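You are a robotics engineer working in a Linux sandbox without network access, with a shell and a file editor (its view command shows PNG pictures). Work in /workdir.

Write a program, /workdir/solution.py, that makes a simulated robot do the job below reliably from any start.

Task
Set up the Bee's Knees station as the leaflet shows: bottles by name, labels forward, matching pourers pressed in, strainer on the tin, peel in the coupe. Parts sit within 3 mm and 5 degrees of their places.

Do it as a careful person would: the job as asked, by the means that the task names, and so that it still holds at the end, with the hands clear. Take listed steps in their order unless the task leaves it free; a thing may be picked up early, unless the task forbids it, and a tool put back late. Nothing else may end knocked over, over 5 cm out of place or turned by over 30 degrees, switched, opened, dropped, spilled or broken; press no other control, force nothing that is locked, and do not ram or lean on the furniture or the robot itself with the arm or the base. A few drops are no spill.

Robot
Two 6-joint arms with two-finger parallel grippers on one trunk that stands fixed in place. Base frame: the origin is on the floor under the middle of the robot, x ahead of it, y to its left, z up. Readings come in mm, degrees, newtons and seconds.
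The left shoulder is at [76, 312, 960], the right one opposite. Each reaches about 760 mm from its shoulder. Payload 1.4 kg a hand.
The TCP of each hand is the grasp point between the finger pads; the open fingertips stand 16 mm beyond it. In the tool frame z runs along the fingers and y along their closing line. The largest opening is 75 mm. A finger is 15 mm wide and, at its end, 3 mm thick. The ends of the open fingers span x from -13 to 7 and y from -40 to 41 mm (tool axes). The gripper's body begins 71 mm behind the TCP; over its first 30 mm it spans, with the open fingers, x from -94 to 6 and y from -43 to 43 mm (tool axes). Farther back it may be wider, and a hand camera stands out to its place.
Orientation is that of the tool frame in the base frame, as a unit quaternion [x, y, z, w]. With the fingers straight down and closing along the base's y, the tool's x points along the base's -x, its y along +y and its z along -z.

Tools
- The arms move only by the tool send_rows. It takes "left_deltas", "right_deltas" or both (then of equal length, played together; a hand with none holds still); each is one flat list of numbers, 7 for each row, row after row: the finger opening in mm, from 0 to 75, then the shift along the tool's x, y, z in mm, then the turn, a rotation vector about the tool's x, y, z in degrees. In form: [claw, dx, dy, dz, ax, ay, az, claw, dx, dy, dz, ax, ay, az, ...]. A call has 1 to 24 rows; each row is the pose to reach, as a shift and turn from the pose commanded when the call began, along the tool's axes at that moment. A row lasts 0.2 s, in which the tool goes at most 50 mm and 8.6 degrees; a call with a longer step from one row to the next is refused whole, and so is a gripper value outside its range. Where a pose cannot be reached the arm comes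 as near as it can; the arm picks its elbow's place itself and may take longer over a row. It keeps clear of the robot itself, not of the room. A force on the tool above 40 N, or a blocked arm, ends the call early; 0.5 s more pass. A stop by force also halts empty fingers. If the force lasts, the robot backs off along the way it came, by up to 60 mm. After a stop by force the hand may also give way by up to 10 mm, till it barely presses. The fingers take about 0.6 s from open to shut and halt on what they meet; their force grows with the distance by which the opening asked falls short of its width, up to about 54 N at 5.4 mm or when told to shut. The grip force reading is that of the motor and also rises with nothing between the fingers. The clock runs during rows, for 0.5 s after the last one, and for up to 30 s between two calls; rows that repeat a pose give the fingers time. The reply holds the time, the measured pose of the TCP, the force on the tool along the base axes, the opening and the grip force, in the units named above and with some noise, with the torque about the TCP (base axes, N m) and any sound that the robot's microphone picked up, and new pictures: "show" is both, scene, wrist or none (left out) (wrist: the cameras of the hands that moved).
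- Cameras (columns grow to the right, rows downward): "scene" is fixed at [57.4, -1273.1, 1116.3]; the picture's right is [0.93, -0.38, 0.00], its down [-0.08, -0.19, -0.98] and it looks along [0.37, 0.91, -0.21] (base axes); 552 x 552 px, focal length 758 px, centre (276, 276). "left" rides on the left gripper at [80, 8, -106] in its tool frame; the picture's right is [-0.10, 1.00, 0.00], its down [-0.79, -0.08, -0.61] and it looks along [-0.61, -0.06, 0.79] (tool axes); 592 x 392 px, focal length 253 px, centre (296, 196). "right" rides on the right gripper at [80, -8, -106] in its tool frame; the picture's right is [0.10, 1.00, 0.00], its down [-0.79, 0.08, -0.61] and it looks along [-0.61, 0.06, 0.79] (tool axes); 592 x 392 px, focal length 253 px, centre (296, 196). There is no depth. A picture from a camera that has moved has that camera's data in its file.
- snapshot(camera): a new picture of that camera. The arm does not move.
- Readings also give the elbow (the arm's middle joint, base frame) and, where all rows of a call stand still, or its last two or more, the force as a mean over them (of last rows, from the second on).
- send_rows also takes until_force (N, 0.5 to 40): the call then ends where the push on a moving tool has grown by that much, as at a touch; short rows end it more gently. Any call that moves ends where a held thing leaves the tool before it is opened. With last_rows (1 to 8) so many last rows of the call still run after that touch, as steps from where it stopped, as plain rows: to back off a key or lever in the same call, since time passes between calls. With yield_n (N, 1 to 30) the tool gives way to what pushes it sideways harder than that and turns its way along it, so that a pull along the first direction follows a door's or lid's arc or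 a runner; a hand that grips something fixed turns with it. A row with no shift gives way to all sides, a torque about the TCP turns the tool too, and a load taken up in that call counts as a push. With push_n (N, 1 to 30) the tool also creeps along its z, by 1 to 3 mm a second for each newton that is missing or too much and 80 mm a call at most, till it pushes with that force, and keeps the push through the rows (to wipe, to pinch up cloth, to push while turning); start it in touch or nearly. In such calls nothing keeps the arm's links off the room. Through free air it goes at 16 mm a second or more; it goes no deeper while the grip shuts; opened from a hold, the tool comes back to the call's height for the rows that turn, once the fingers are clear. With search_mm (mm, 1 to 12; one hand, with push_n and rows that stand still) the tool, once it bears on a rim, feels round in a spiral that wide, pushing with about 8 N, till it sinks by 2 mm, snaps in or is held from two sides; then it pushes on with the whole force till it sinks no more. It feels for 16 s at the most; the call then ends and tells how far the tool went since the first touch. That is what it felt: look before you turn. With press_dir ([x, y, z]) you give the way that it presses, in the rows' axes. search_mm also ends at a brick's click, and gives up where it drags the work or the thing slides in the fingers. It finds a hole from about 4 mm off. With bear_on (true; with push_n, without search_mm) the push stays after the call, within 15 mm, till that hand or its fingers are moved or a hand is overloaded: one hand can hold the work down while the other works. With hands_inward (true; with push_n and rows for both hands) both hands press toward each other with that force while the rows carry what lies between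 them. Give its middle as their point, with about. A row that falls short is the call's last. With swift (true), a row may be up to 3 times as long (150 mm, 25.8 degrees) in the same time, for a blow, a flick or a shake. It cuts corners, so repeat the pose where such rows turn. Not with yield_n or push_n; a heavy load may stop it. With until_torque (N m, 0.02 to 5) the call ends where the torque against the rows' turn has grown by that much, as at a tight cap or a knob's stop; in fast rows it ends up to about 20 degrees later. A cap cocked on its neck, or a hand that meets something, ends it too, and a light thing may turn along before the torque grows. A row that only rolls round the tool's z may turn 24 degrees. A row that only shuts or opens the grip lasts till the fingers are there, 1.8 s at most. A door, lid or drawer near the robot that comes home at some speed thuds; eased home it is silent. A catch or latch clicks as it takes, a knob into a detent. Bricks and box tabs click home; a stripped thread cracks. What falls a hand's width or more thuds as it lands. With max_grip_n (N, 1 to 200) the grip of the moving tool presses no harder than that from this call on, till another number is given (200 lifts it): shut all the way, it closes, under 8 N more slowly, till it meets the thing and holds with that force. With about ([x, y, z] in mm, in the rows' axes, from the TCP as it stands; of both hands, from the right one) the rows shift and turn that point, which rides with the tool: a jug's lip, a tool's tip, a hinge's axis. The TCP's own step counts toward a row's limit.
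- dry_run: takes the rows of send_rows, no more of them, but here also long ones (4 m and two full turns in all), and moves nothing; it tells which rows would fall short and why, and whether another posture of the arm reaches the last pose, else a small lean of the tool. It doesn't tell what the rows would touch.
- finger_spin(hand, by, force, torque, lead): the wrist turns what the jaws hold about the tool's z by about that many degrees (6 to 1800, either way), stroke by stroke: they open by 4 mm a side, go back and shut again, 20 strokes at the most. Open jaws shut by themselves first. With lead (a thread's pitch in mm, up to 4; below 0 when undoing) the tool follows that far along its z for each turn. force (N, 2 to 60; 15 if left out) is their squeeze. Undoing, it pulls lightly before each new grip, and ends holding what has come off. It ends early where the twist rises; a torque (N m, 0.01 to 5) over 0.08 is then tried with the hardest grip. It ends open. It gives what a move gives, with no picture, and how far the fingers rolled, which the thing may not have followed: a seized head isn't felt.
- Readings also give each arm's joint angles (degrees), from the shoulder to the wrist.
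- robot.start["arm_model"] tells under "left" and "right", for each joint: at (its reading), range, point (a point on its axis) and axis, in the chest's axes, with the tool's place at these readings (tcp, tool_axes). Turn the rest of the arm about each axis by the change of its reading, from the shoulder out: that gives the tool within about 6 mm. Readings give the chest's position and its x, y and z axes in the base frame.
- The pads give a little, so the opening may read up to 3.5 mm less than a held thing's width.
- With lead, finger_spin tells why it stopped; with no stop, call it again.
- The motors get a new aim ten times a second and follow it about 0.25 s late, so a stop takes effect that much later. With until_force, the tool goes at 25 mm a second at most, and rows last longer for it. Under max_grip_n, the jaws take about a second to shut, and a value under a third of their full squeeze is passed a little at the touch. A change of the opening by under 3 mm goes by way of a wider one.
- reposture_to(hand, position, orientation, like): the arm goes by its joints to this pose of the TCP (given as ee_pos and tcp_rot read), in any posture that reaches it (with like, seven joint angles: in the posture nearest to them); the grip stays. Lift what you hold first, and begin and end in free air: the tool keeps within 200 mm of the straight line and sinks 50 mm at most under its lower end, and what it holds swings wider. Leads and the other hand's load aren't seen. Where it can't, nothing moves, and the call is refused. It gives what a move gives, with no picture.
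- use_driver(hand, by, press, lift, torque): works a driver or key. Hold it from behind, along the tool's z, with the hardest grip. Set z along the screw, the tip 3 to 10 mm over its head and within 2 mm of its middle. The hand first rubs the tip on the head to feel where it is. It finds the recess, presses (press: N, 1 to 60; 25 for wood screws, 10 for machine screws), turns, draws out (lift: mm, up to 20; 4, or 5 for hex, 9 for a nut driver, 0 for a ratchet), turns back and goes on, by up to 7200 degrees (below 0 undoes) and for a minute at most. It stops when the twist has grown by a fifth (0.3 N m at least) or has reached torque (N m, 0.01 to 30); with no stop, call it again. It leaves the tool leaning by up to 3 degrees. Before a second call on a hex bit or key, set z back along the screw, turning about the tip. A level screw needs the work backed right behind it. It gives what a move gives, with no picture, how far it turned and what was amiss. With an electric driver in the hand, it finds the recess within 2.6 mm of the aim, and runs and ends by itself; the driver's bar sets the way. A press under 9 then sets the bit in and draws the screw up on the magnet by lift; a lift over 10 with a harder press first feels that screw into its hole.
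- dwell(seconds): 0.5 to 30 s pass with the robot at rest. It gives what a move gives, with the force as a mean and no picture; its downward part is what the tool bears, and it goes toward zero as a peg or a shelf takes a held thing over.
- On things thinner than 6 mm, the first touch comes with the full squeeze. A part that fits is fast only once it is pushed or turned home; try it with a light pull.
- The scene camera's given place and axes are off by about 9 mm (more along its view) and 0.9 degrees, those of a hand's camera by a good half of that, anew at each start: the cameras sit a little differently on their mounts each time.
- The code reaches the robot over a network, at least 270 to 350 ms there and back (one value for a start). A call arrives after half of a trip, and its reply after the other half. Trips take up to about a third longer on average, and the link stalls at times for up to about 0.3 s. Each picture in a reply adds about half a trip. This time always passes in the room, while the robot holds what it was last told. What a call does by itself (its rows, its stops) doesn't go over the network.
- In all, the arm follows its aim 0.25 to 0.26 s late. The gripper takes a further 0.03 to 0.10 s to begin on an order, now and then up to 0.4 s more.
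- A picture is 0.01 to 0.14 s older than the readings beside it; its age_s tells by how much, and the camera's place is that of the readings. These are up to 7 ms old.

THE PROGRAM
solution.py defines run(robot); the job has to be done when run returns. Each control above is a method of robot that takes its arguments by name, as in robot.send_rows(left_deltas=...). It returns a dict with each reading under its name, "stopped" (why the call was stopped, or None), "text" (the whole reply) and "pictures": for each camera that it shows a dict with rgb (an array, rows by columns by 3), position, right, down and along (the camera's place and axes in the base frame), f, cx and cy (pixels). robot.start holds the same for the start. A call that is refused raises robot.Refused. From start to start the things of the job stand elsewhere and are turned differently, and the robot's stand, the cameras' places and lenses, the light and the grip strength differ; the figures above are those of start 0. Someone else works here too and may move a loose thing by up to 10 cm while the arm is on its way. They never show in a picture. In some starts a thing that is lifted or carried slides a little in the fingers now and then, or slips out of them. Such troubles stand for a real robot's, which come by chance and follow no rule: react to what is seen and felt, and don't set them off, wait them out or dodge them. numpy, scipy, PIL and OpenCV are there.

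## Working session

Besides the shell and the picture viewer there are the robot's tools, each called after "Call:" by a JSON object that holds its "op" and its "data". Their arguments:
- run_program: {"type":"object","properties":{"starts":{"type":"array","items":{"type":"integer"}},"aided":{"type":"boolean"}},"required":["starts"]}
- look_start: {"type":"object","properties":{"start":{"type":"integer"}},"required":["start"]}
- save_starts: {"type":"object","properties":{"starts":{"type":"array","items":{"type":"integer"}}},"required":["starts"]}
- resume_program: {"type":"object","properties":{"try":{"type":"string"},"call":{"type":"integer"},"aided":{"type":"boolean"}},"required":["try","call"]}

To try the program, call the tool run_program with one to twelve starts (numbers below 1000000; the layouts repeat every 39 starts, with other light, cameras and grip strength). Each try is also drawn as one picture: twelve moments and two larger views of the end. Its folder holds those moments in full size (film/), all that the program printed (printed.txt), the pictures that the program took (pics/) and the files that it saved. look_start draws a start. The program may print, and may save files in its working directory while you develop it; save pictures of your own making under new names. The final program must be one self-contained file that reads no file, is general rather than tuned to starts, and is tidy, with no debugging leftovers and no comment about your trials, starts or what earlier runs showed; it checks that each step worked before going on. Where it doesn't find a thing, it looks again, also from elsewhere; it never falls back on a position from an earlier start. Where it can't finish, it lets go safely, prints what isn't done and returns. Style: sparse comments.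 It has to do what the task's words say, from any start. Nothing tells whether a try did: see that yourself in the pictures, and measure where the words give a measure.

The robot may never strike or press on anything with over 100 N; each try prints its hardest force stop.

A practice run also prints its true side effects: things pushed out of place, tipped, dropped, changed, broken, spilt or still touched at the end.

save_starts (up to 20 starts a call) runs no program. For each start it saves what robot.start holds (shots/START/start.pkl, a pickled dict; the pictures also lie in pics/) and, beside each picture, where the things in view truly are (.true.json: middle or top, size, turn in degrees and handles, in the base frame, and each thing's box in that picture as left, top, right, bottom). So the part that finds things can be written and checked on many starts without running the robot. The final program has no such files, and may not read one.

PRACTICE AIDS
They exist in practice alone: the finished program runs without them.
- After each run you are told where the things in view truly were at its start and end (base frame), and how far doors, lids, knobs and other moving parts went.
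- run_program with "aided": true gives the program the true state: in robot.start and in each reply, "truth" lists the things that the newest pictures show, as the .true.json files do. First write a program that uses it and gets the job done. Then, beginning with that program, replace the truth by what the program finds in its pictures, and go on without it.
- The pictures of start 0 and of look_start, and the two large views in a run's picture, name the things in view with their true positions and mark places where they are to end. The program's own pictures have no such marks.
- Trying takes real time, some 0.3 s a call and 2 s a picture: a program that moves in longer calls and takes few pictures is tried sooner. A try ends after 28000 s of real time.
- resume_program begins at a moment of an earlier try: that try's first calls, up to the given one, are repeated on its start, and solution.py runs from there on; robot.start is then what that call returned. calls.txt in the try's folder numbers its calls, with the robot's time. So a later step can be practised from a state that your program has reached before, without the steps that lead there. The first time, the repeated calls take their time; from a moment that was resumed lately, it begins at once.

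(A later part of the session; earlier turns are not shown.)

Call:
{"op": "run_program", "data": {"starts": [41,43,45,48,51,54,57,60,63,66], "aided": true}}

```text
start 41: the program ran to its end; ended at 2373 s after 1231 calls; force stops 0; side effects: none; picture: runs/041_start41/film.png
truly, at the start (base frame, mm): station board middle [505.0, 0.0, 752.0], turned -90.0 degrees; gin service bottle middle [623.0, 299.0, 825.0], turned 5.0 degrees; lemon service bottle middle [514.0, 387.0, 825.0], turned -91.0 degrees; honey service bottle middle [482.0, 208.0, 825.0], turned 7.0 degrees; gold shaking tin middle [619.0, -361.0, 800.0], turned -93.0 degrees; gold strainer middle [477.0, -315.0, 746.0], turned -180.0 degrees; gold jigger middle [409.0, 237.0, 786.0], turned 82.0 degrees; service coupe middle [422.0, 327.0, 799.0], turned 88.0 degrees; lemon peel curl middle [493.0, -437.0, 752.0], turned -89.0 degrees; green pourer middle [505.0, -213.0, 788.0], turned -96.0 degrees; yellow pourer middle [370.0, -219.0, 782.0], turned 26.0 degrees; orange pourer middle [575.0, -220.0, 788.0], turned -96.0 degrees; peel dish middle [495.0, -437.0, 744.0], turned -109.0 degrees; sugar lump middle [430.0, 643.0, 752.0], turned -75.0 degrees; sugar dish middle [430.0, 660.0, 744.0], turned -90.0 degrees; sugar lump middle [430.0, 677.0, 752.0], turned -105.0 degrees
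truly, at the end (base frame, mm): station board middle [505.0, 0.0, 752.0], turned -90.0 degrees; gin service bottle middle [560.0, 96.0, 834.0], turned -90.0 degrees; lemon service bottle middle [562.0, -1.0, 834.0], turned -90.0 degrees; honey service bottle middle [561.0, -95.0, 834.0], turned -90.0 degrees; gold shaking tin middle [514.0, -374.0, 773.0], turned -90.0 degrees; gold strainer middle [472.0, -289.0, 746.0], turned 172.0 degrees; gold jigger middle [409.0, 237.0, 786.0], turned 82.0 degrees; service coupe middle [422.0, 327.0, 799.0], turned 88.0 degrees; lemon peel curl middle [494.0, -433.0, 752.0], turned -90.0 degrees; green pourer middle [560.0, 97.0, 943.0], turned -91.0 degrees; yellow pourer middle [562.0, 0.0, 943.0], turned -90.0 degrees; orange pourer middle [561.0, -94.0, 943.0], turned -89.0 degrees; sugar lump middle [430.0, 643.0, 752.0], turned -75.0 degrees; sugar lump middle [430.0, 677.0, 752.0], turned -105.0 degrees; sugar dish middle [430.0, 660.0, 744.0], turned -90.0 degrees
Not in place: tin, strainer, jigger, coupe, peel.
real 2152 cpu 148 calls 1231 pics 250

start 43: the program ran to its end; ended at 3769 s after 2094 calls; force stops 0; side effects: none; picture: runs/041_start43/film.png
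truly, at the start (base frame, mm): station board middle [412.0, -6.0, 752.0], turned -91.0 degrees; gin service bottle middle [520.0, 302.0, 825.0], turned 13.0 degrees; lemon service bottle middle [601.0, 407.0, 825.0], turned 120.0 degrees; honey service bottle middle [419.0, 264.0, 825.0], turned 134.0 degrees; gold shaking tin middle [518.0, -332.0, 800.0], turned -76.0 degrees; gold strainer middle [370.0, -310.0, 746.0], turned 179.0 degrees; gold jigger middle [294.0, 229.0, 786.0], turned 52.0 degrees; service coupe middle [393.0, 423.0, 799.0], turned 0.0 degrees; lemon peel curl middle [431.0, -433.0, 752.0], turned -76.0 degrees; green pourer middle [421.0, -213.0, 788.0], turned -89.0 degrees; yellow pourer middle [351.0, -213.0, 788.0], turned -89.0 degrees; orange pourer middle [491.0, -212.0, 788.0], turned -89.0 degrees; peel dish middle [433.0, -432.0, 744.0], turned -96.0 degrees; pourer holder middle [421.0, -213.0, 752.0], turned -89.0 degrees; cobbler cap middle [330.0, -730.0, 752.0], turned -90.0 degrees; cobbler tin middle [420.0, -780.0, 795.0], turned -90.0 degrees
truly, at the end (base frame, mm): station board middle [412.0, -6.0, 752.0], turned -91.0 degrees; gin service bottle middle [469.0, 88.0, 834.0], turned -91.0 degrees; lemon service bottle middle [469.0, -7.0, 834.0], turned -91.0 degrees; honey service bottle middle [467.0, -102.0, 834.0], turned -91.0 degrees; gold shaking tin middle [363.0, 91.0, 809.0], turned 139.0 degrees; gold strainer middle [364.0, 128.0, 865.0], turned 89.0 degrees; gold jigger middle [363.0, -5.0, 795.0], turned 14.0 degrees; service coupe middle [361.0, -101.0, 808.0], turned 165.0 degrees; lemon peel curl middle [359.0, -102.0, 829.0], turned 87.0 degrees; green pourer middle [470.0, 89.0, 943.0], turned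 -93.0 degrees; yellow pourer middle [469.0, -6.0, 943.0], turned -92.0 degrees; orange pourer middle [467.0, -101.0, 943.0], turned -91.0 degrees; peel dish middle [433.0, -432.0, 744.0], turned -96.0 degrees; cobbler cap middle [330.0, -730.0, 752.0], turned -90.0 degrees
The station is set up.
real 3361 cpu 171 calls 2094 pics 388

start 45: the program ran to its end; ended at 2742 s after 1502 calls; force stops 0; side effects: none; picture: runs/041_start45/film.png
truly, at the start (base frame, mm): station board middle [439.0, -5.0, 752.0], turned -93.0 degrees; gin service bottle middle [593.0, 284.0, 825.0], turned 28.0 degrees; lemon service bottle middle [577.0, 386.0, 825.0], turned 23.0 degrees; honey service bottle middle [465.0, 199.0, 825.0], turned -120.0 degrees; gold shaking tin middle [664.0, -305.0, 800.0], turned -105.0 degrees; gold strainer middle [438.0, -311.0, 746.0], turned -177.0 degrees; gold jigger middle [357.0, 258.0, 786.0], turned 120.0 degrees; service coupe middle [382.0, 379.0, 799.0], turned 32.0 degrees; lemon peel curl middle [436.0, -430.0, 752.0], turned -75.0 degrees; green pourer middle [450.0, -209.0, 788.0], turned -90.0 degrees; yellow pourer middle [318.0, -238.0, 782.0], turned -106.0 degrees; orange pourer middle [520.0, -209.0, 788.0], turned -90.0 degrees; pourer holder middle [450.0, -210.0, 752.0], turned -90.0 degrees; station leaflet middle [657.0, -1.0, 873.0], turned -90.0 degrees; peel dish middle [438.0, -430.0, 744.0], turned -95.0 degrees
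truly, at the end (base frame, mm): station board middle [439.0, -5.0, 752.0], turned -93.0 degrees; gin service bottle middle [500.0, 86.0, 834.0], turned -92.0 degrees; lemon service bottle middle [494.0, -9.0, 834.0], turned -93.0 degrees; honey service bottle middle [490.0, -102.0, 834.0], turned -92.0 degrees; gold shaking tin middle [392.0, 91.0, 809.0], turned 58.0 degrees; gold strainer middle [393.0, 129.0, 865.0], turned 87.0 degrees; gold jigger middle [389.0, -2.0, 795.0], turned -3.0 degrees; service coupe middle [384.0, -98.0, 808.0], turned 13.0 degrees; lemon peel curl middle [384.0, -98.0, 829.0], turned 84.0 degrees; green pourer middle [500.0, 87.0, 943.0], turned -93.0 degrees; yellow pourer middle [494.0, -8.0, 943.0], turned -92.0 degrees; orange pourer middle [490.0, -101.0, 943.0], turned -93.0 degrees; peel dish middle [437.0, -429.0, 744.0], turned -95.0 degrees; cobbler cap middle [380.0, -730.0, 752.0], turned -90.0 degrees
The station is set up.
real 2308 cpu 110 calls 1502 pics 262

start 48: the program ran to its end; ended at 3054 s after 1698 calls; force stops 0; side effects: none; picture: runs/041_start48/film.png
truly, at the start (base frame, mm): station board middle [360.0, -59.0, 752.0], turned -92.0 degrees; gin service bottle middle [531.0, 286.0, 825.0], turned 66.0 degrees; lemon service bottle middle [284.0, 258.0, 825.0], turned 1.0 degrees; honey service bottle middle [394.0, 197.0, 825.0], turned -66.0 degrees; gold shaking tin middle [517.0, -418.0, 800.0], turned -89.0 degrees; gold strainer middle [368.0, -354.0, 746.0], turned 178.0 degrees; gold jigger middle [305.0, 155.0, 786.0], turned 60.0 degrees; service coupe middle [305.0, 384.0, 799.0], turned 9.0 degrees; lemon peel curl middle [384.0, -482.0, 752.0], turned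 -79.0 degrees; green pourer middle [350.0, -259.0, 788.0], turned -90.0 degrees; yellow pourer middle [208.0, -210.0, 782.0], turned -134.0 degrees; orange pourer middle [420.0, -259.0, 788.0], turned -90.0 degrees; pourer holder middle [350.0, -260.0, 752.0], turned -90.0 degrees; station leaflet middle [584.0, -50.0, 873.0], turned -90.0 degrees; peel dish middle [386.0, -481.0, 744.0], turned -99.0 degrees
truly, at the end (base frame, mm): station board middle [360.0, -59.0, 752.0], turned -92.0 degrees; gin service bottle middle [418.0, 35.0, 834.0], turned -91.0 degrees; lemon service bottle middle [415.0, -59.0, 834.0], turned -92.0 degrees; honey service bottle middle [414.0, -156.0, 834.0], turned -92.0 degrees; gold shaking tin middle [313.0, 39.0, 809.0], turned -50.0 degrees; gold strainer middle [315.0, 77.0, 865.0], turned 88.0 degrees; gold jigger middle [296.0, 160.0, 762.0], turned -17.0 degrees; service coupe middle [305.0, 384.0, 799.0], turned 9.0 degrees; lemon peel curl middle [384.0, -482.0, 752.0], turned -79.0 degrees; green pourer middle [418.0, 36.0, 943.0], turned -91.0 degrees; yellow pourer middle [415.0, -58.0, 943.0], turned -91.0 degrees; orange pourer middle [414.0, -155.0, 943.0], turned -91.0 degrees; sugar lump middle [280.0, 593.0, 752.0], turned -75.0 degrees; sugar lump middle [280.0, 627.0, 752.0], turned -105.0 degrees; sugar dish middle [280.0, 610.0, 744.0], turned -90.0 degrees; peel dish middle [386.0, -481.0, 744.0], turned -99.0 degrees
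Not in place: jigger, coupe, peel.
real 2684 cpu 142 calls 1698 pics 303

start 51: the program ran to its end; ended at 3690 s after 2004 calls; force stops 0; side effects: bk coupe broken; picture: runs/041_start51/film.png
truly, at the start (base frame, mm): station board middle [498.0, -26.0, 752.0], turned -90.0 degrees; gin service bottle middle [767.0, 213.0, 825.0], turned 71.0 degrees; lemon service bottle middle [548.0, 323.0, 825.0], turned -147.0 degrees; honey service bottle middle [570.0, 180.0, 825.0], turned -163.0 degrees; gold shaking tin middle [666.0, -437.0, 800.0], turned 153.0 degrees; gold strainer middle [474.0, -357.0, 746.0], turned 180.0 degrees; gold jigger middle [454.0, 215.0, 786.0], turned 161.0 degrees; service coupe middle [418.0, 321.0, 799.0], turned -61.0 degrees; lemon peel curl middle [481.0, -475.0, 752.0], turned -76.0 degrees; green pourer middle [489.0, -251.0, 788.0], turned -100.0 degrees; yellow pourer middle [420.0, -239.0, 788.0], turned -100.0 degrees; orange pourer middle [558.0, -263.0, 788.0], turned -100.0 degrees; peel dish middle [483.0, -475.0, 744.0], turned -96.0 degrees; pourer holder middle [489.0, -252.0, 752.0], turned -100.0 degrees; cobbler cap middle [430.0, -780.0, 752.0], turned -90.0 degrees
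truly, at the end (base frame, mm): station board middle [498.0, -26.0, 752.0], turned -90.0 degrees; gin service bottle middle [554.0, 69.0, 834.0], turned -90.0 degrees; lemon service bottle middle [555.0, -27.0, 834.0], turned -90.0 degrees; honey service bottle middle [555.0, -123.0, 834.0], turned -90.0 degrees; gold shaking tin middle [449.0, 69.0, 809.0], turned -45.0 degrees; gold strainer middle [450.0, 107.0, 865.0], turned 90.0 degrees; gold jigger middle [449.0, -26.0, 795.0], turned -153.0 degrees; service coupe middle [2349.0, 7071.0, -59999.0], turned -60.0 degrees; lemon peel curl middle [481.0, -476.0, 752.0], turned -75.0 degrees; green pourer middle [554.0, 70.0, 943.0], turned -91.0 degrees; yellow pourer middle [555.0, -26.0, 943.0], turned -89.0 degrees; orange pourer middle [555.0, -122.0, 943.0], turned -89.0 degrees; sugar lump middle [430.0, 593.0, 752.0], turned -75.0 degrees; sugar dish middle [430.0, 610.0, 744.0], turned -90.0 degrees; peel dish middle [483.0, -475.0, 744.0], turned -96.0 degrees
Not in place: coupe, peel.
real 3090 cpu 176 calls 2004 pics 391

start 54: the program ran to its end; ended at 4476 s after 2225 calls; force stops 0; side effects: bk coupe broken; picture: runs/041_start54/film.png
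truly, at the start (base frame, mm): station board middle [490.0, 2.0, 752.0], turned -102.0 degrees; gin service bottle middle [627.0, 290.0, 825.0], turned -108.0 degrees; lemon service bottle middle [519.0, 390.0, 825.0], turned 178.0 degrees; honey service bottle middle [545.0, 266.0, 825.0], turned 73.0 degrees; gold shaking tin middle [704.0, -324.0, 800.0], turned 175.0 degrees; gold strainer middle [477.0, -315.0, 746.0], turned -180.0 degrees; gold jigger middle [430.0, 242.0, 786.0], turned 55.0 degrees; service coupe middle [392.0, 372.0, 799.0], turned -67.0 degrees; lemon peel curl middle [449.0, -423.0, 752.0], turned -41.0 degrees; green pourer middle [519.0, -223.0, 788.0], turned -89.0 degrees; yellow pourer middle [449.0, -224.0, 788.0], turned -89.0 degrees; orange pourer middle [645.0, -324.0, 756.0], turned 20.0 degrees; peel dish middle [450.0, -421.0, 744.0], turned -61.0 degrees; sugar lump middle [430.0, 643.0, 752.0], turned -75.0 degrees; sugar dish middle [430.0, 660.0, 744.0], turned -90.0 degrees; sugar lump middle [430.0, 677.0, 752.0], turned -105.0 degrees
truly, at the end (base frame, mm): station board middle [490.0, 2.0, 752.0], turned -102.0 degrees; gin service bottle middle [564.0, 83.0, 834.0], turned -102.0 degrees; lemon service bottle middle [544.0, -11.0, 834.0], turned -102.0 degrees; honey service bottle middle [525.0, -103.0, 834.0], turned -102.0 degrees; gold shaking tin middle [621.0, -299.0, 772.0], turned -80.0 degrees; gold strainer middle [476.0, -318.0, 746.0], turned -176.0 degrees; gold jigger middle [438.0, 165.0, 775.0], turned 11.0 degrees; green pourer middle [564.0, 84.0, 943.0], turned -103.0 degrees; yellow pourer middle [545.0, -10.0, 943.0], turned -102.0 degrees; orange pourer middle [525.0, -103.0, 943.0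], turned -102.0 degrees; peel dish middle [450.0, -421.0, 744.0], turned -61.0 degrees
Not in place: tin, strainer, jigger, coupe, peel.
real 3681 cpu 239 calls 2225 pics 503

start 57: the program ran to its end; ended at 2965 s after 1556 calls; force stops 0; side effects: none; picture: runs/041_start57/film.png
truly, at the start (base frame, mm): station board middle [494.0, 110.0, 752.0], turned -88.0 degrees; gin service bottle middle [703.0, 352.0, 825.0], turned -180.0 degrees; lemon service bottle middle [586.0, 481.0, 825.0], turned 128.0 degrees; honey service bottle middle [511.0, 338.0, 825.0], turned -97.0 degrees; gold shaking tin middle [762.0, -226.0, 800.0], turned -162.0 degrees; gold strainer middle [494.0, -211.0, 746.0], turned 177.0 degrees; gold jigger middle [710.0, 443.0, 786.0], turned 156.0 degrees; service coupe middle [457.0, 441.0, 799.0], turned 77.0 degrees; lemon peel curl middle [501.0, -336.0, 752.0], turned -77.0 degrees; green pourer middle [500.0, -109.0, 788.0], turned -90.0 degrees; yellow pourer middle [371.0, -208.0, 782.0], turned -48.0 degrees; orange pourer middle [570.0, -109.0, 788.0], turned -90.0 degrees; peel dish middle [503.0, -336.0, 744.0], turned -98.0 degrees; cobbler cap middle [430.0, -630.0, 752.0], turned -90.0 degrees; cobbler tin middle [520.0, -680.0, 795.0], turned -90.0 degrees; pourer holder middle [500.0, -110.0, 752.0], turned -90.0 degrees
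truly, at the end (base frame, mm): station board middle [494.0, 110.0, 752.0], turned -88.0 degrees; gin service bottle middle [546.0, 208.0, 834.0], turned -88.0 degrees; lemon service bottle middle [552.0, 111.0, 834.0], turned -88.0 degrees; honey service bottle middle [555.0, 17.0, 834.0], turned -88.0 degrees; gold shaking tin middle [440.0, 204.0, 809.0], turned -39.0 degrees; gold strainer middle [439.0, 242.0, 865.0], turned 92.0 degrees; gold jigger middle [624.0, 368.0, 762.0], turned -83.0 degrees; service coupe middle [549.0, 325.0, 780.0], turned 93.0 degrees; lemon peel curl middle [501.0, -336.0, 752.0], turned -77.0 degrees; green pourer middle [546.0, 209.0, 943.0], turned -89.0 degrees; yellow pourer middle [552.0, 112.0, 943.0], turned -89.0 degrees; orange pourer middle [555.0, 18.0, 943.0], turned -87.0 degrees; cobbler cap middle [430.0, -630.0, 752.0], turned -90.0 degrees
Not in place: jigger, coupe, peel.
real 2382 cpu 128 calls 1556 pics 293

start 60: the program ran to its end; ended at 2822 s after 1629 calls; force stops 0; side effects: none; picture: runs/041_start60/film.png
truly, at the start (base frame, mm): station board middle [447.0, -49.0, 752.0], turned -88.0 degrees; gin service bottle middle [670.0, 179.0, 825.0], turned 42.0 degrees; lemon service bottle middle [565.0, 304.0, 825.0], turned 70.0 degrees; honey service bottle middle [483.0, 155.0, 825.0], turned 169.0 degrees; gold shaking tin middle [586.0, -403.0, 800.0], turned -112.0 degrees; gold strainer middle [411.0, -412.0, 746.0], turned 179.0 degrees; gold jigger middle [408.0, 180.0, 786.0], turned -82.0 degrees; service coupe middle [456.0, 288.0, 799.0], turned -13.0 degrees; lemon peel curl middle [472.0, -554.0, 752.0], turned -41.0 degrees; green pourer middle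 [450.0, -309.0, 788.0], turned -90.0 degrees; yellow pourer middle [321.0, -305.0, 782.0], turned -48.0 degrees; orange pourer middle [520.0, -309.0, 788.0], turned -90.0 degrees; pourer holder middle [450.0, -310.0, 752.0], turned -90.0 degrees; station leaflet middle [684.0, -100.0, 873.0], turned -90.0 degrees
truly, at the end (base frame, mm): station board middle [447.0, -49.0, 752.0], turned -88.0 degrees; gin service bottle middle [499.0, 48.0, 834.0], turned -88.0 degrees; lemon service bottle middle [503.0, -47.0, 834.0], turned -87.0 degrees; honey service bottle middle [506.0, -142.0, 834.0], turned -88.0 degrees; gold shaking tin middle [575.0, -306.0, 776.0], turned -124.0 degrees; gold strainer middle [398.0, -414.0, 746.0], turned 161.0 degrees; gold jigger middle [408.0, 180.0, 786.0], turned -82.0 degrees; service coupe middle [530.0, 275.0, 799.0], turned -12.0 degrees; lemon peel curl middle [472.0, -554.0, 752.0], turned -41.0 degrees; green pourer middle [499.0, 49.0, 943.0], turned -89.0 degrees; yellow pourer middle [503.0, -46.0, 943.0], turned -88.0 degrees; orange pourer middle [506.0, -141.0, 943.0], turned -87.0 degrees; peel dish middle [473.0, -552.0, 744.0], turned -61.0 degrees
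Not in place: tin, strainer, jigger, coupe, peel.
real 2322 cpu 136 calls 1629 pics 314

start 63: the program ran to its end; ended at 1832 s after 888 calls; force stops 0; side effects: none; picture: runs/041_start63/film.png
truly, at the start (base frame, mm): station board middle [455.0, -100.0, 752.0], turned -90.0 degrees; gin service bottle middle [530.0, 127.0, 825.0], turned 8.0 degrees; lemon service bottle middle [549.0, 319.0, 825.0], turned -8.0 degrees; honey service bottle middle [448.0, 116.0, 825.0], turned -122.0 degrees; gold shaking tin middle [562.0, -438.0, 800.0], turned -178.0 degrees; gold strainer middle [411.0, -397.0, 746.0], turned 174.0 degrees; gold jigger middle [380.0, 352.0, 786.0], turned 14.0 degrees; service coupe middle [427.0, 236.0, 799.0], turned 102.0 degrees; lemon peel curl middle [471.0, -537.0, 752.0], turned -81.0 degrees; green pourer middle [423.0, -302.0, 788.0], turned -91.0 degrees; yellow pourer middle [321.0, -235.0, 782.0], turned -173.0 degrees; orange pourer middle [493.0, -303.0, 788.0], turned -91.0 degrees; sugar lump middle [380.0, 543.0, 752.0], turned -75.0 degrees; sugar lump middle [380.0, 577.0, 752.0], turned -105.0 degrees; sugar dish middle [380.0, 560.0, 744.0], turned -90.0 degrees; pourer holder middle [422.0, -303.0, 752.0], turned -91.0 degrees
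truly, at the end (base frame, mm): station board middle [455.0, -100.0, 752.0], turned -90.0 degrees; gin service bottle middle [510.0, -4.0, 834.0], turned -90.0 degrees; lemon service bottle middle [511.0, -100.0, 834.0], turned -90.0 degrees; honey service bottle middle [512.0, -195.0, 834.0], turned -90.0 degrees; gold shaking tin middle [562.0, -438.0, 800.0], turned -178.0 degrees; gold strainer middle [411.0, -397.0, 746.0], turned 174.0 degrees; gold jigger middle [380.0, 352.0, 786.0], turned 14.0 degrees; service coupe middle [427.0, 236.0, 799.0], turned 102.0 degrees; lemon peel curl middle [471.0, -537.0, 752.0], turned -81.0 degrees; green pourer middle [510.0, -3.0, 943.0], turned -90.0 degrees; yellow pourer middle [321.0, -235.0, 782.0], turned -173.0 degrees; orange pourer middle [492.0, -302.0, 788.0], turned -91.0 degrees; sugar lump middle [380.0, 543.0, 752.0], turned -75.0 degrees; sugar lump middle [380.0, 577.0, 752.0], turned -105.0 degrees; sugar dish middle [380.0, 560.0, 744.0], turned -90.0 degrees; peel dish middle [473.0, -536.0, 744.0], turned -101.0 degrees
Stopped: the peel is not to be found.
Not in place: yellow pourer, orange pourer, tin, strainer, jigger, coupe, peel.
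real 1558 cpu 146 calls 888 pics 194

start 66: the program ran to its end; ended at 234 s after 115 calls; force stops 0; side effects: none; picture: runs/041_start66/film.png
truly, at the start (base frame, mm): station board middle [453.0, -83.0, 752.0], turned -88.0 degrees; gin service bottle middle [499.0, 200.0, 825.0], turned -67.0 degrees; lemon service bottle middle [610.0, 201.0, 825.0], turned 76.0 degrees; honey service bottle middle [416.0, 123.0, 825.0], turned -84.0 degrees; gold shaking tin middle [610.0, -503.0, 800.0], turned -175.0 degrees; gold strainer middle [443.0, -411.0, 746.0], turned -177.0 degrees; gold jigger middle [484.0, 342.0, 786.0], turned -133.0 degrees; service coupe middle [378.0, 227.0, 799.0], turned -20.0 degrees; lemon peel curl middle [373.0, -514.0, 752.0], turned -90.0 degrees; green pourer middle [458.0, -307.0, 788.0], turned -84.0 degrees; yellow pourer middle [329.0, -328.0, 782.0], turned 45.0 degrees; orange pourer middle [527.0, -301.0, 788.0], turned -84.0 degrees; pourer holder middle [458.0, -308.0, 752.0], turned -84.0 degrees; station leaflet middle [679.0, -167.0, 873.0], turned -90.0 degrees
truly, at the end (base frame, mm): station board middle [453.0, -83.0, 752.0], turned -88.0 degrees; gin service bottle middle [499.0, 200.0, 825.0], turned -67.0 degrees; lemon service bottle middle [610.0, 201.0, 825.0], turned 76.0 degrees; honey service bottle middle [416.0, 123.0, 825.0], turned -84.0 degrees; gold shaking tin middle [610.0, -503.0, 800.0], turned -175.0 degrees; gold strainer middle [443.0, -411.0, 746.0], turned -177.0 degrees; gold jigger middle [484.0, 342.0, 786.0], turned -133.0 degrees; service coupe middle [378.0, 227.0, 799.0], turned -20.0 degrees; lemon peel curl middle [373.0, -514.0, 752.0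], turned -90.0 degrees; green pourer middle [458.0, -307.0, 788.0], turned -84.0 degrees; yellow pourer middle [329.0, -328.0, 782.0], turned 45.0 degrees; orange pourer middle [527.0, -301.0, 788.0], turned -84.0 degrees; sugar lump middle [380.0, 543.0, 752.0], turned -75.0 degrees; peel dish middle [375.0, -514.0, 744.0], turned -110.0 degrees; sugar lump middle [380.0, 577.0, 752.0], turned -105.0 degrees; sugar dish middle [380.0, 560.0, 744.0], turned -90.0 degrees
Stopped: the right camera has no place to look from.
Not in place: gin bottle, lemon bottle, honey bottle, green pourer, yellow pourer, orange pourer, tin, strainer, jigger, coupe, peel.
real 214 cpu 13 calls 115 pics 31
```

```bash
cd /workdir; for r in runs/041_*; do echo $r; grep "LETGO\|RESULT F\|TROUBLE\|CRASH\|refound" $r/notes.txt | grep -v "slipped out" | sed 's/\.[0-9]*//g; s/  */ /g; s/board.*//' | uniq -c | cut -c6-110; done
```

```text
runs/041_start41
 1 LETGO tin [ 615 -326 814] 
 1  refound tin [ -47 -43 28 -123 -4 130]
 1  refound strainer [-7 20 0 0 0 -7]
11 TROUBLE no grasp takes the tin to its place
 1 RESULT FAILED tin no grasp takes the tin to its place
runs/041_start43
 1 LETGO tin [ 479 -288 798] 
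 1  refound tin [ -50 -8 31 119 12 -127]
 1 LETGO jigger [283 216 789] 
 1  refound jigger [ 11 17 21 -37 83 46 ]
 1 LETGO coupe [381 390 799] 
 1  refound coupe [-22 19 35 -87 52 101]
 2 TROUBLE the coupe is not where it was
 1 LETGO peel [ 426 -397 848 ] 
 1  refound peel [ 3 68 -2 1 -2 -139]
runs/041_start45
 1 LETGO tin [ 644 -330 774] 
 1  refound tin [ -46 -16 27 108 21 -116]
 1 LETGO jigger [328 242 818] 
 1 LETGO coupe [374 369 800] 
 1 LETGO peel [ 448 -408 828] 
 1  refound peel [-23 -18 -1 0 0 -51 ]
runs/041_start48
 1 TROUBLE the left arm stopped: left hand out of reach, approached as far as the arm can
 1 LETGO tin [ 474 -430 812] 
 1  refound tin [130 -95 29 -39 80 47]
 1 TROUBLE the tin slid in the fingers
 1  refound jigger [25 65 -1 -0 0 -0 ]
 1 LETGO jigger [317 234 807] 
 1  refound jigger [-10 -26 21 85 49 -80]
 1 TROUBLE the left arm stopped: stopped in row 3 (left hand): the held thing left the tool; the commande
10 TROUBLE the fingers missed the jigger
 1 RESULT FAILED jigger the fingers missed the jigger
runs/041_start51
 2 TROUBLE the gin bottle is not where it was
 1 LETGO tin [ 624 -396 813] 
 1  refound tin [ -53 -27 27 -121 -3 129]
 1 LETGO jigger [435 196 770] 
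 1  refound jigger [ -13 17 19 75 -97 -127]
 1 TROUBLE the jigger is not where it was
 1  refound jigger [ 37 6 28 -109 -41 119]
 1 LETGO coupe [402 301 804] 
 1 RESULT FAILED coupe the coupe is not to be found
runs/041_start54
 1 TROUBLE the right hand is held up
 1 LETGO tin [ 664 -321 807] 
 1  refound tin [-78 125 27 -73 60 76 ]
 1 TROUBLE the tin is not where it was
 1 RESULT FAILED tin the tin is not to be found
 1 LETGO jigger [442 217 791] 
 1 RESULT FAILED jigger the jigger is not to be found
 1 LETGO coupe [398 345 784] 
 1 RESULT FAILED coupe the coupe is not to be found
runs/041_start57
 1  refound tin [-13 -61 29 72 62 -83]
 1 LETGO jigger [691 421 800] 
 1  refound jigger [ -27 1 21 124 -1 -128]
 1 LETGO coupe [460 398 773] 
 1  refound jigger [ -0 -53 -0 0 0 3]
 1  refound coupe [ 22 -51 34 24 81 -11]
10 TROUBLE no grasp takes the jigger to its place
 1 RESULT FAILED jigger no grasp takes the jigger to its place
runs/041_start60
 1  refound coupe [ 75 -13 0 0 -0 0 ]
 1 LETGO tin [ 565 -410 791] 
 1  refound tin [ -6 41 28 -63 68 74]
 2 TROUBLE no grasp takes the tin to its place
 1 RESULT FAILED tin no grasp takes the tin to its place
runs/041_start63
runs/041_start66
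```

```bash
cd /workdir; grep -v "look\|route\|step" runs/041_start66/notes.txt | tail -12 | cut -c1-130; echo; grep -n "search peel\|search dish\|doubt\|DOUBT\|REFIND\|STOPPED\|refit peel\|refit dish" runs/041_start63/notes.txt | cut -c1-120 | head -40
```

```text
  fingers 0.66 [-0.2  1.3 -0.6  0.1  0.   0. ]
  leaflet [(215, np.float64(0.45)), (218, np.float64(0.43)), (246, np.float64(0.46)), (433, np.float64(0.78)), (433, np.float64(0.
  search holder [ 467.9 -305.4  740.5] 95.67 0.18 q 0.78 0.72 132.47 220.0 4
  search tin [ 621.4 -500.5  739.7] 0.0 0.34 q 0.53 0.41 150.78 372.6 4
  search jigger [610.4 210.7 740.2] 0.0 0.22 q 0.16 0.1 47.84 338.4 4
  search jigger [608.  207.3 740. ] 0.0 0.15 q 0.08 0.06 21.28 328.4 4
  search jigger [499.6 206.1 739.9] -0.0 0.14 q 0.11 0.1 21.86 299.4 4
  search jigger [363.9 234.7 740.1] -0.0 0.1 q 0.11 0.07 16.06 196.0 4
  search jigger [ 635.6 -507.7  739.8] 0.0 0.1 q 0.08 0.07 4.63 100.9 4
  search jigger [ 789.5 -459.1  740.3] 0.0 0.1 q 0.07 0.04 21.3 297.8 4
  search jigger [ 465.6 -407.9  759.7] -175.6 87.87 q 0.1 0.07 22.97 283.8 4
END 115

138:  search dish [ 477.1 -530.6  739.5] 0.0 0.03 q 0.89 0.86 106.55 160.0 4
154:  search peel [473.8 -68.4 766.8] 84.11 121.77 q 0.22 0.15 25.01 153.5 3
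161:  search peel [470.4 -70.5 759. ] 91.18 37.71 q 0.23 0.13 40.35 218.0 4
162:  search peel [ 320.8 -197.2  774.7] 6.43 40.43 q 0.1 0.01 21.59 270.0 4
163:  search peel [ 577.3 -434.6  759. ] 23.46 6.59 q 0.09 0.01 8.97 122.5 2
164:  search peel [ 313.7 -240.5  759.6] 110.02 125.58 q 0.15 0.05 18.31 154.0 4
165:  search peel [ 565.  -414.7  743.6] 123.34 1.16 q 0.27 0.04 17.25 98.5 4
201:  search peel [470.2 -70.4 759.5] 91.21 37.59 q 0.23 0.15 38.29 209.5 4
209:  search peel [465.7 -63.7 757.8] 73.24 0.34 q 0.1 0.08 19.53 200.0 4
210:  search peel [ 324.2 -203.1  752.4] 79.79 24.86 q 0.36 0.18 64.68 227.5 4
581:  doubt peel 0.04 1.97
586:  doubt peel 0.05 3.82
591:DOUBT peel 3.82
594:  doubt peel 0.03 5.95
597:  doubt peel 0.02 8.25
600:  doubt peel 0.02 10.46
601:  refit peel 205.5 0.03 0.02 [-1.3 -1.1  0.1  0.3  0.5  2. ] far 3.73
603:REFIND the peel is not where it was
606:  doubt peel 0.02 4.27
609:  doubt peel 0.05 6.1
612:  doubt peel 0.04 8.09
615:  doubt peel 0.02 10.35
618:  doubt peel 0.09 11.68
621:  doubt peel 0.04 13.7
622:  search peel [ 475.8 -352.4  747.9] 144.49 43.33 q 0.13 0.12 27.45 257.0 4
629:  search peel [ 470.2 -367.1  750.4] 147.49 79.39 q 0.09 0.03 18.55 267.5 4
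630:  search peel [ 521.2 -387.3  771.3] 160.74 9.07 q 0.03 0.02 5.28 222.5 3
631:  search peel [ 457.2 -379.1  795.4] 85.09 78.72 q 0.11 0.1 20.71 227.5 3
638:  search peel [ 464.6 -382.2  806.3] 56.64 157.94 q 0.08 0.07 25.06 324.0 4
639:  search peel [ 346.7 -366.6  773.2] 117.24 80.14 q 0.07 0.04 19.82 316.0 4
640:  search peel [ 479.7 -380.5  795.7] 146.91 115.77 q 0.06 0.04 17.44 300.0 4
670:  search peel [469.5 -62.3 766.7] 156.6 10.59 q 0.14 0.1 34.73 296.0 4
678:  search peel [463.  -63.  762.5] 110.25 4.49 q 0.15 0.03 31.34 304.0 4
679:  search peel [464.1 -97.6 760.8] 91.3 1.16 q 0.18 0.09 40.34 268.0 4
680:  search peel [ 315.5 -206.1  760.7] -1.24 18.62 q 0.09 0.06 17.23 226.5 4
681:  search peel [ 313.4 -255.1  739.4] 6.09 30.51 q 0.14 0.0 21.62 198.5 3
682:  search peel [ 548.4 -426.7  746.6] 11.88 0.41 q 0.43 0.33 14.42 52.0 4
689:  search peel [ 558.4 -429.7  767.7] 28.76 1.14 q 0.08 0.0 8.67 189.5 3
719:  search peel [ 568.3 -415.5  739. ] 8.77 0.65 q 0.08 0.01 7.88 183.0 3
727:  search peel [ 577.9 -397.8  751.8] 117.08 88.63 q 0.06 0.03 8.11 162.5 4
```

```bash
cd /workdir; ls; wc -l src/*.py; cat src/find.py
```

```text
pics
runs
shots
solution.py
src
start0
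tools
v
   162 src/arm.py
    96 src/body.py
    81 src/dev.py
     6 src/devnote.py
    43 src/explore1.py
    50 src/explore2.py
    72 src/explore3.py
    26 src/explore4.py
   238 src/find.py
   177 src/geo.py
   221 src/handle.py
    70 src/kin.py
   256 src/scene.py
   497 src/shapes.py
   198 src/station.py
   213 src/vision.py
   183 src/watch.py
     6 src/x_scan.py
     6 src/x_survey.py
    21 src/x_trunk.py
  2622 total
from watch import *
# ---------------------------------------------------------------- finding things

CELL = 2.5


def outline_votes(views, corner, size, z):
    """Edges that the views see in a level plane, as complex numbers of twice their normal's angle."""
    votes, count = 0.0, 2.0
    for view in views:
        image, seen = (view.from_above(a, corner - CELL / 4, CELL / 2, 2 * size, z) for a in (view.image, view.open))
        gx, gy = (cv2.Sobel(image, -1, k, 1 - k, scale=1 / 8) for k in (0, 1))
        xx, yy, xy = (cv2.transform(a * b, np.ones((1, 3))) for a, b in ((gx, gx), (gy, gy), (gx, gy)))
        votes += cv2.resize(np.dstack([xx - yy, 2 * xy]) * (seen / (xx + yy + 50))[..., None], size[::-1])
        count += seen[::2, ::2]
    return cv2.GaussianBlur(votes, (0, 0), 0.6) @ (1, 1j) / np.sqrt(count)


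def peaks(score, count):
    tops = np.argwhere((score == ndimage.maximum_filter(score, 9)) & (score > 0))
    return [tuple(top) for top in tops[np.argsort(-score[tuple(tops.T)])[:count]]]


def outline_guesses(stance, views, corner, size, level):
    rest, (P, _, out), period = stance
    votes = np.fft.fft2(outline_votes(views, corner, size, level + P[0, 2]))
    yaws = np.arange(0, period, 6) if np.ptp(norm(P)) > 1 else [0]
    scores = []
    for yaw in yaws:
        stamp, cells = np.zeros(votes.shape, complex), np.int32(np.round(P @ rot("z", yaw).T / CELL))
        np.add.at(stamp, (cells[:, 0], cells[:, 1]), np.exp(2j * (bearing(out) + yaw) * RAD))
        scores.append(np.fft.ifft2(votes * np.fft.fft2(stamp).conj()).real)
    best, tops = np.argmax(scores, 0), peaks(np.max(scores, 0), 40)
    return [pose([*corner + CELL * np.array(at), level], rot("z", yaws[best[at]])) @ rest for at in tops]


def colour_guesses(shape, views, corner, size, level):
    (wanted, full, blur), zs, score = shape.colour, level + np.arange(12, 45, 5), 0.0
    for view in views:
        hue, saturation, value = cv2.split(cv2.cvtColor(view.image / 255, cv2.COLOR_RGB2HSV))
        like = np.exp(-((hue - wanted) * full ** 2 / 4.5) ** 4) * (saturation > 0.62 * full) * (value > 0.12)
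        blob = (cv2.GaussianBlur(like, (0, 0), blur) - cv2.blur(like, (int(16 * blur),) * 2) - 0.12) * view.open
        score += np.dstack([view.from_above(blob, corner, CELL, size, z) for z in zs])
    return [pose(np.r_[corner + (CELL * i, CELL * j), zs[k]] - shape.spot) for i, j, k in peaks(score - 0.2, 40)]


def tint(view, T, patch, ground, things):
    """The colour of a patch against that of another, as log ratios of red to green and of green to blue."""
    logs = []
    for points in (apply(T, patch), apply(T, ground)):
        seen = view.shows(points, things)
        if seen.mean() < 0.6:
            return None
        logs.append(np.log(np.median(view.colours(points[seen]), 0) + 5))
    return np.diff(logs[1] - logs[0])


class Finder(Watch):
    """Finds the things with the hand cameras and keeps track of them."""
    SURE, DOUBT = 0.31, 0.18

    def best_views(self, thing, T, views, count=4):
        skin, others = apply(T, thing.shape.skin()[::2]), self.known(thing)
        worth = np.array([v.shows(skin, others).mean() ** 2 / norm(v.pose[:3, 3] - skin.mean(0)) for v in views])
        return [views[i] for i in np.argsort(-worth)[:count] if worth[i] > 0.2 * worth.max()]

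    def vacant(self, thing, T):
        core = apply(T, [thing.shape.middle, (0, 0, 6)] if thing.shape.outline else [thing.shape.spot])
        return self.over_table(core).all() and self.gaps(core, 0.0, self.known(thing), TABLE).min() > 2

    def trials(self, thing, guess, views):
        """Fits from a guess, for the ways in which the thing may be turned there."""
        shape, others = thing.shape, self.known(thing)
        if lean_of(guess) > 45:
            middle = apply(guess, shape.middle)
            for T in pose(middle) @ TURNS[::18] @ pose(-middle) @ guess:
                L = lever(T[:3, 3] - middle)
                yield best_fit(shape, T, L @ spread(6, 6, 0.7, 0.3, 0.3, 6) @ L.T, views, others)
            return
        if shape.outline:
            turn = 0 if shape.round else 12 if isinstance(shape, Bottle) else 4
            for yaw in (0, 30, 60) if isinstance(shape, Bottle) else (0,):
                yield Fit(shape, guess @ pose(R=rot("z", yaw)), spread(3, 3, 0.7, 0.3, 0.3, turn), views, others)
            return
        shifts = RNG.normal(size=(150, 6)) * (2, 2, 3, 0, 0, 0)
        for turns, sigmas, count in ((TURNS[:shape.period // 10:3], (1.5, 1.5, 15), 2), (shape.tumbled(), (12, 12, 12), 6)):
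            poses = guess @ turns
            traces = ([Trace(view, shape, T, np.zeros((6, 6)), (), 14) for view in views[:3]] for T in poses)
            scores = [np.max(sum(t.agreement(shifts, 1.5) for t in group if len(t.weight))) for group in traces]
            for T in poses[np.argsort(scores)[::-1][:count]]:
                L = lever(T[:3, 3] - apply(T, shape.spot))
                cov = L @ spread(2.5, 2.5, 4, *sigmas) @ L.T
                fit = Fit(shape, Fit(shape, T, cov, views, others).pose, cov, views, others)
                yield fit
                if fit.quality > (0.42 if isinstance(shape, Pourer) else self.SURE) and fit.completeness() > 0.2:
                    return

    def close_views(self, arm, thing, T):
        """Views of a thing at T from different sides, first from those that show best how it is turned."""
        points, views = apply(T, thing.shape.skin()[::2]), []

        def dislike(toward, q):
            used = unit(np.array([view.pose[:3, 3] for view in views] + [-1e4 * UP]) - points.mean(0))
            flat = np.maximum((1 - toward[:, 2]) / (1 - thing.shape.steep), 1)
            return 1.5 * flat - distance.cdist(toward, used).min(1).clip(0, 0.9) - 1.5 * toward @ T[:3, :3] @ front

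        for front in (thing.shape.fronts + [(0, 0, 0)] * 3)[:4]:
            views.append(self.register(arm, self.look_at(arm, points, 170, dislike, [thing])))
        return views

    def nearest_arm(self, point):
        arm = self.arms[int(point[1] < 0)]
        self.make_way(arm)
        return arm

    def guesses(self, thing, *where):
        """Lists of likely poses, best first: one for each way in which the thing can rest."""
        dish = self.things["dish"].pose
        for stance in thing.shape.stances():
            poses = outline_guesses(stance, *where) if thing.shape.outline else colour_guesses(thing.shape, *where)
            if isinstance(thing.shape, Peel) and dish is not None:
                poses.sort(key=lambda T: norm((T - dish)[:3, 3]) > 30)
            yield [T for T in poses if self.vacant(thing, T)]

    def search(self, thing, views, centre, reach, level=TABLE, count=1):
        """Fits of a thing that rests at a level within reach of a centre. Doubtful ones get a closer look."""
        lists, fits = self.guesses(thing, views, centre[:2] - reach, np.int32(np.multiply(reach, 2 / CELL)), level), []
        for rank, guess in (pair for poses in lists for pair in enumerate(poses[:count + 4])):
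            if len(fits) == count:
                break
            if any(norm(offset(guess, f.pose)[:3]) < 45 for f in fits):
                continue
            for again in (False, True):
                fit = max(self.trials(thing, guess, self.best_views(thing, guess, views)), key=lambda f: f.evidence)
                note("  search", thing.name, fit.pose[:3, 3], yaw_of(fit.pose), lean_of(fit.pose), "q", fit.quality, fit.completeness(), fit.evidence, fit.seen, len(fit.traces))
                sure = self.SURE * (0.8 if again and lean_of(guess) > 45 else 1.0)
                if fit.quality > sure and fit.completeness() > self.DOUBT and len(fit.traces) > 2 and fit.seen > 100:
                    fits.append(fit)
                    break
                if again or rank >= count and fit.quality + fit.completeness() < 2.2 * self.DOUBT:
                    break
                views += self.close_views(self.nearest_arm(guess[:3, 3]), thing, fit.pose)
        return fits

    def find_leaflet(self, views):
        leaflet = self.things["leaflet"]
        guesses = self.board.pose @ pose(np.column_stack(grid(np.arange(-120, 121, 60), 230, 0)))
        fits = [Fit(leaflet.shape, T, spread(15, 25, 0.5, 0.2, 0.2, 4), views, [self.board]) for T in guesses]
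        fit = max(fits, key=lambda f: f.evidence)
        note("  leaflet", [(round(f.evidence), round(f.quality, 2)) for f in fits])
        if fit.quality < 0.4:
            raise Trouble("the leaflet is not to be seen")
        leaflet.pose = fit.pose

    def read_label(self, thing, views):
        """Weighs which face of a bottle bears its label, and turns the bottle's frame to suit."""
        shape, others = thing.shape, self.known(thing)
        band, paper = (np.column_stack(grid(np.arange(-14, 15, 4), -shape.FACE, z)) for z in ((59, 62, 66, 70), (34, 40, 46, 52)))
        for k, view in itertools.product(range(4), views):
            T = thing.pose @ TURNS[9 * k]
            if unit(apply(inv(T), view.pose[:3, 3]) - band.mean(0))[1] < -0.25:
                seen = tint(view, T, band, paper, others)
                if seen is not None:
                    shape.faces[k] += np.clip((norm(seen) - norm(seen - shape.ink)) / norm(shape.ink) * 2 + 0.4, -1, 2)
        k = shape.faces.argmax()
        thing.pose, shape.faces = thing.pose @ TURNS[9 * k], np.roll(shape.faces, -k).clip(-3, 4)

    def seek_label(self, arm, thing, views):
        """Adds views of more faces of a bottle till the label is seen or only one face is left for it."""
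        self.read_label(thing, views)
        for _ in range(4):
            faces = thing.shape.faces
            normals = -(thing.pose @ TURNS[::9])[faces > -1.5, :3, 1]
            note("  faces", faces)
            if faces[0] > 2 or len(normals) < 2:
                return
            shot = self.look_at(arm, apply(thing.pose, ring(26, 52)[0]), 200,
                                lambda toward, q: -6 * (toward @ normals.T).clip(0.2, 0.6).sum(1), [thing])
            views.append(self.register(arm, shot))
            self.read_label(thing, views[-1:])

    def name_bottles(self, bottles, fits, views):
        liquid, table = np.vstack([ring(8, z, 8)[0] for z in (10, 25, 40)]), ring(55, 0)[0]
        misfit = np.zeros((len(fits), len(bottles)))
        for row, fit in zip(misfit, fits):
            tints = [t for t in (tint(trace.view, fit.pose, liquid, table, self.known()) for trace in fit.traces) if t is not None]
            row += [norm(np.mean(tints, 0) - b.shape.liquid) if tints else 0.1 for b in bottles]
        note("  bottles", misfit.round(2).tolist())
        for i, j in zip(*linear_sum_assignment(misfit)):
            bottles[j].pose = fits[i].pose
        for bottle in bottles:
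            if bottle.pose is not None:
                self.read_label(bottle, views)

    def find(self, things, views, *where):
        bottles = [t for t in things if isinstance(t.shape, Bottle)]
        for thing in things:
            if thing not in bottles:
                thing.pose = next((fit.pose for fit in self.search(thing, views, *where)), None)
        if bottles:
            for bottle in bottles:
                bottle.shape.faces[:] = 0
            self.name_bottles(bottles, self.search(bottles[0], views, *where, count=len(bottles)), views)

    def missing(self):
        return [thing for thing in self.things.values() if thing.pose is None]

    def survey(self):
        """Looks over the table on both sides of the board till nothing is missing."""
        views, frame = [], self.things["leaflet"].pose
        for _ in range(3):
            for arm in self.arms[::-1]:
                cells = grid(-np.arange(150, 460, 60) * SIDE[arm.hand], np.arange(-360, 61, 60), (10, 150))
                cells = apply(frame, np.column_stack(cells))
                views = views[-20:] + self.scan(arm, cells[self.gaps(cells, 0.0, self.known(), 0.0) > 15], 7)
            self.find(self.missing(), views, apply(frame, (0, -170, 0)), (320, 600))
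            if not self.missing():
                self.floor = TABLE
                return
        raise Lost(f"the {self.missing()[0].name} is not to be found")

    def refind(self, thing, levels):
        """Looks for a thing round the place where it was, then all over the table."""
        before, centre = thing.pose, thing.middle()
        self.keep_off(thing)
        cells = np.column_stack(grid(*np.arange(-105, 106, 42) + centre[:2, None], TABLE + thing.shape.half[2] * np.array([0.5, 2])))
        views = self.scan(self.nearest_arm(centre), cells[self.gaps(cells, 0.0, self.known(), 0.0) > 0], 6)
        try:
            thing.pose = None
            for level in levels:
                if thing.pose is None:
                    self.find([thing], views, centre, (190, 190), level)
            if thing.pose is None:
                self.survey()
        finally:
            if thing.pose is None:
                thing.pose = before
        note("  refound", thing.name, offset(before, thing.pose))
```

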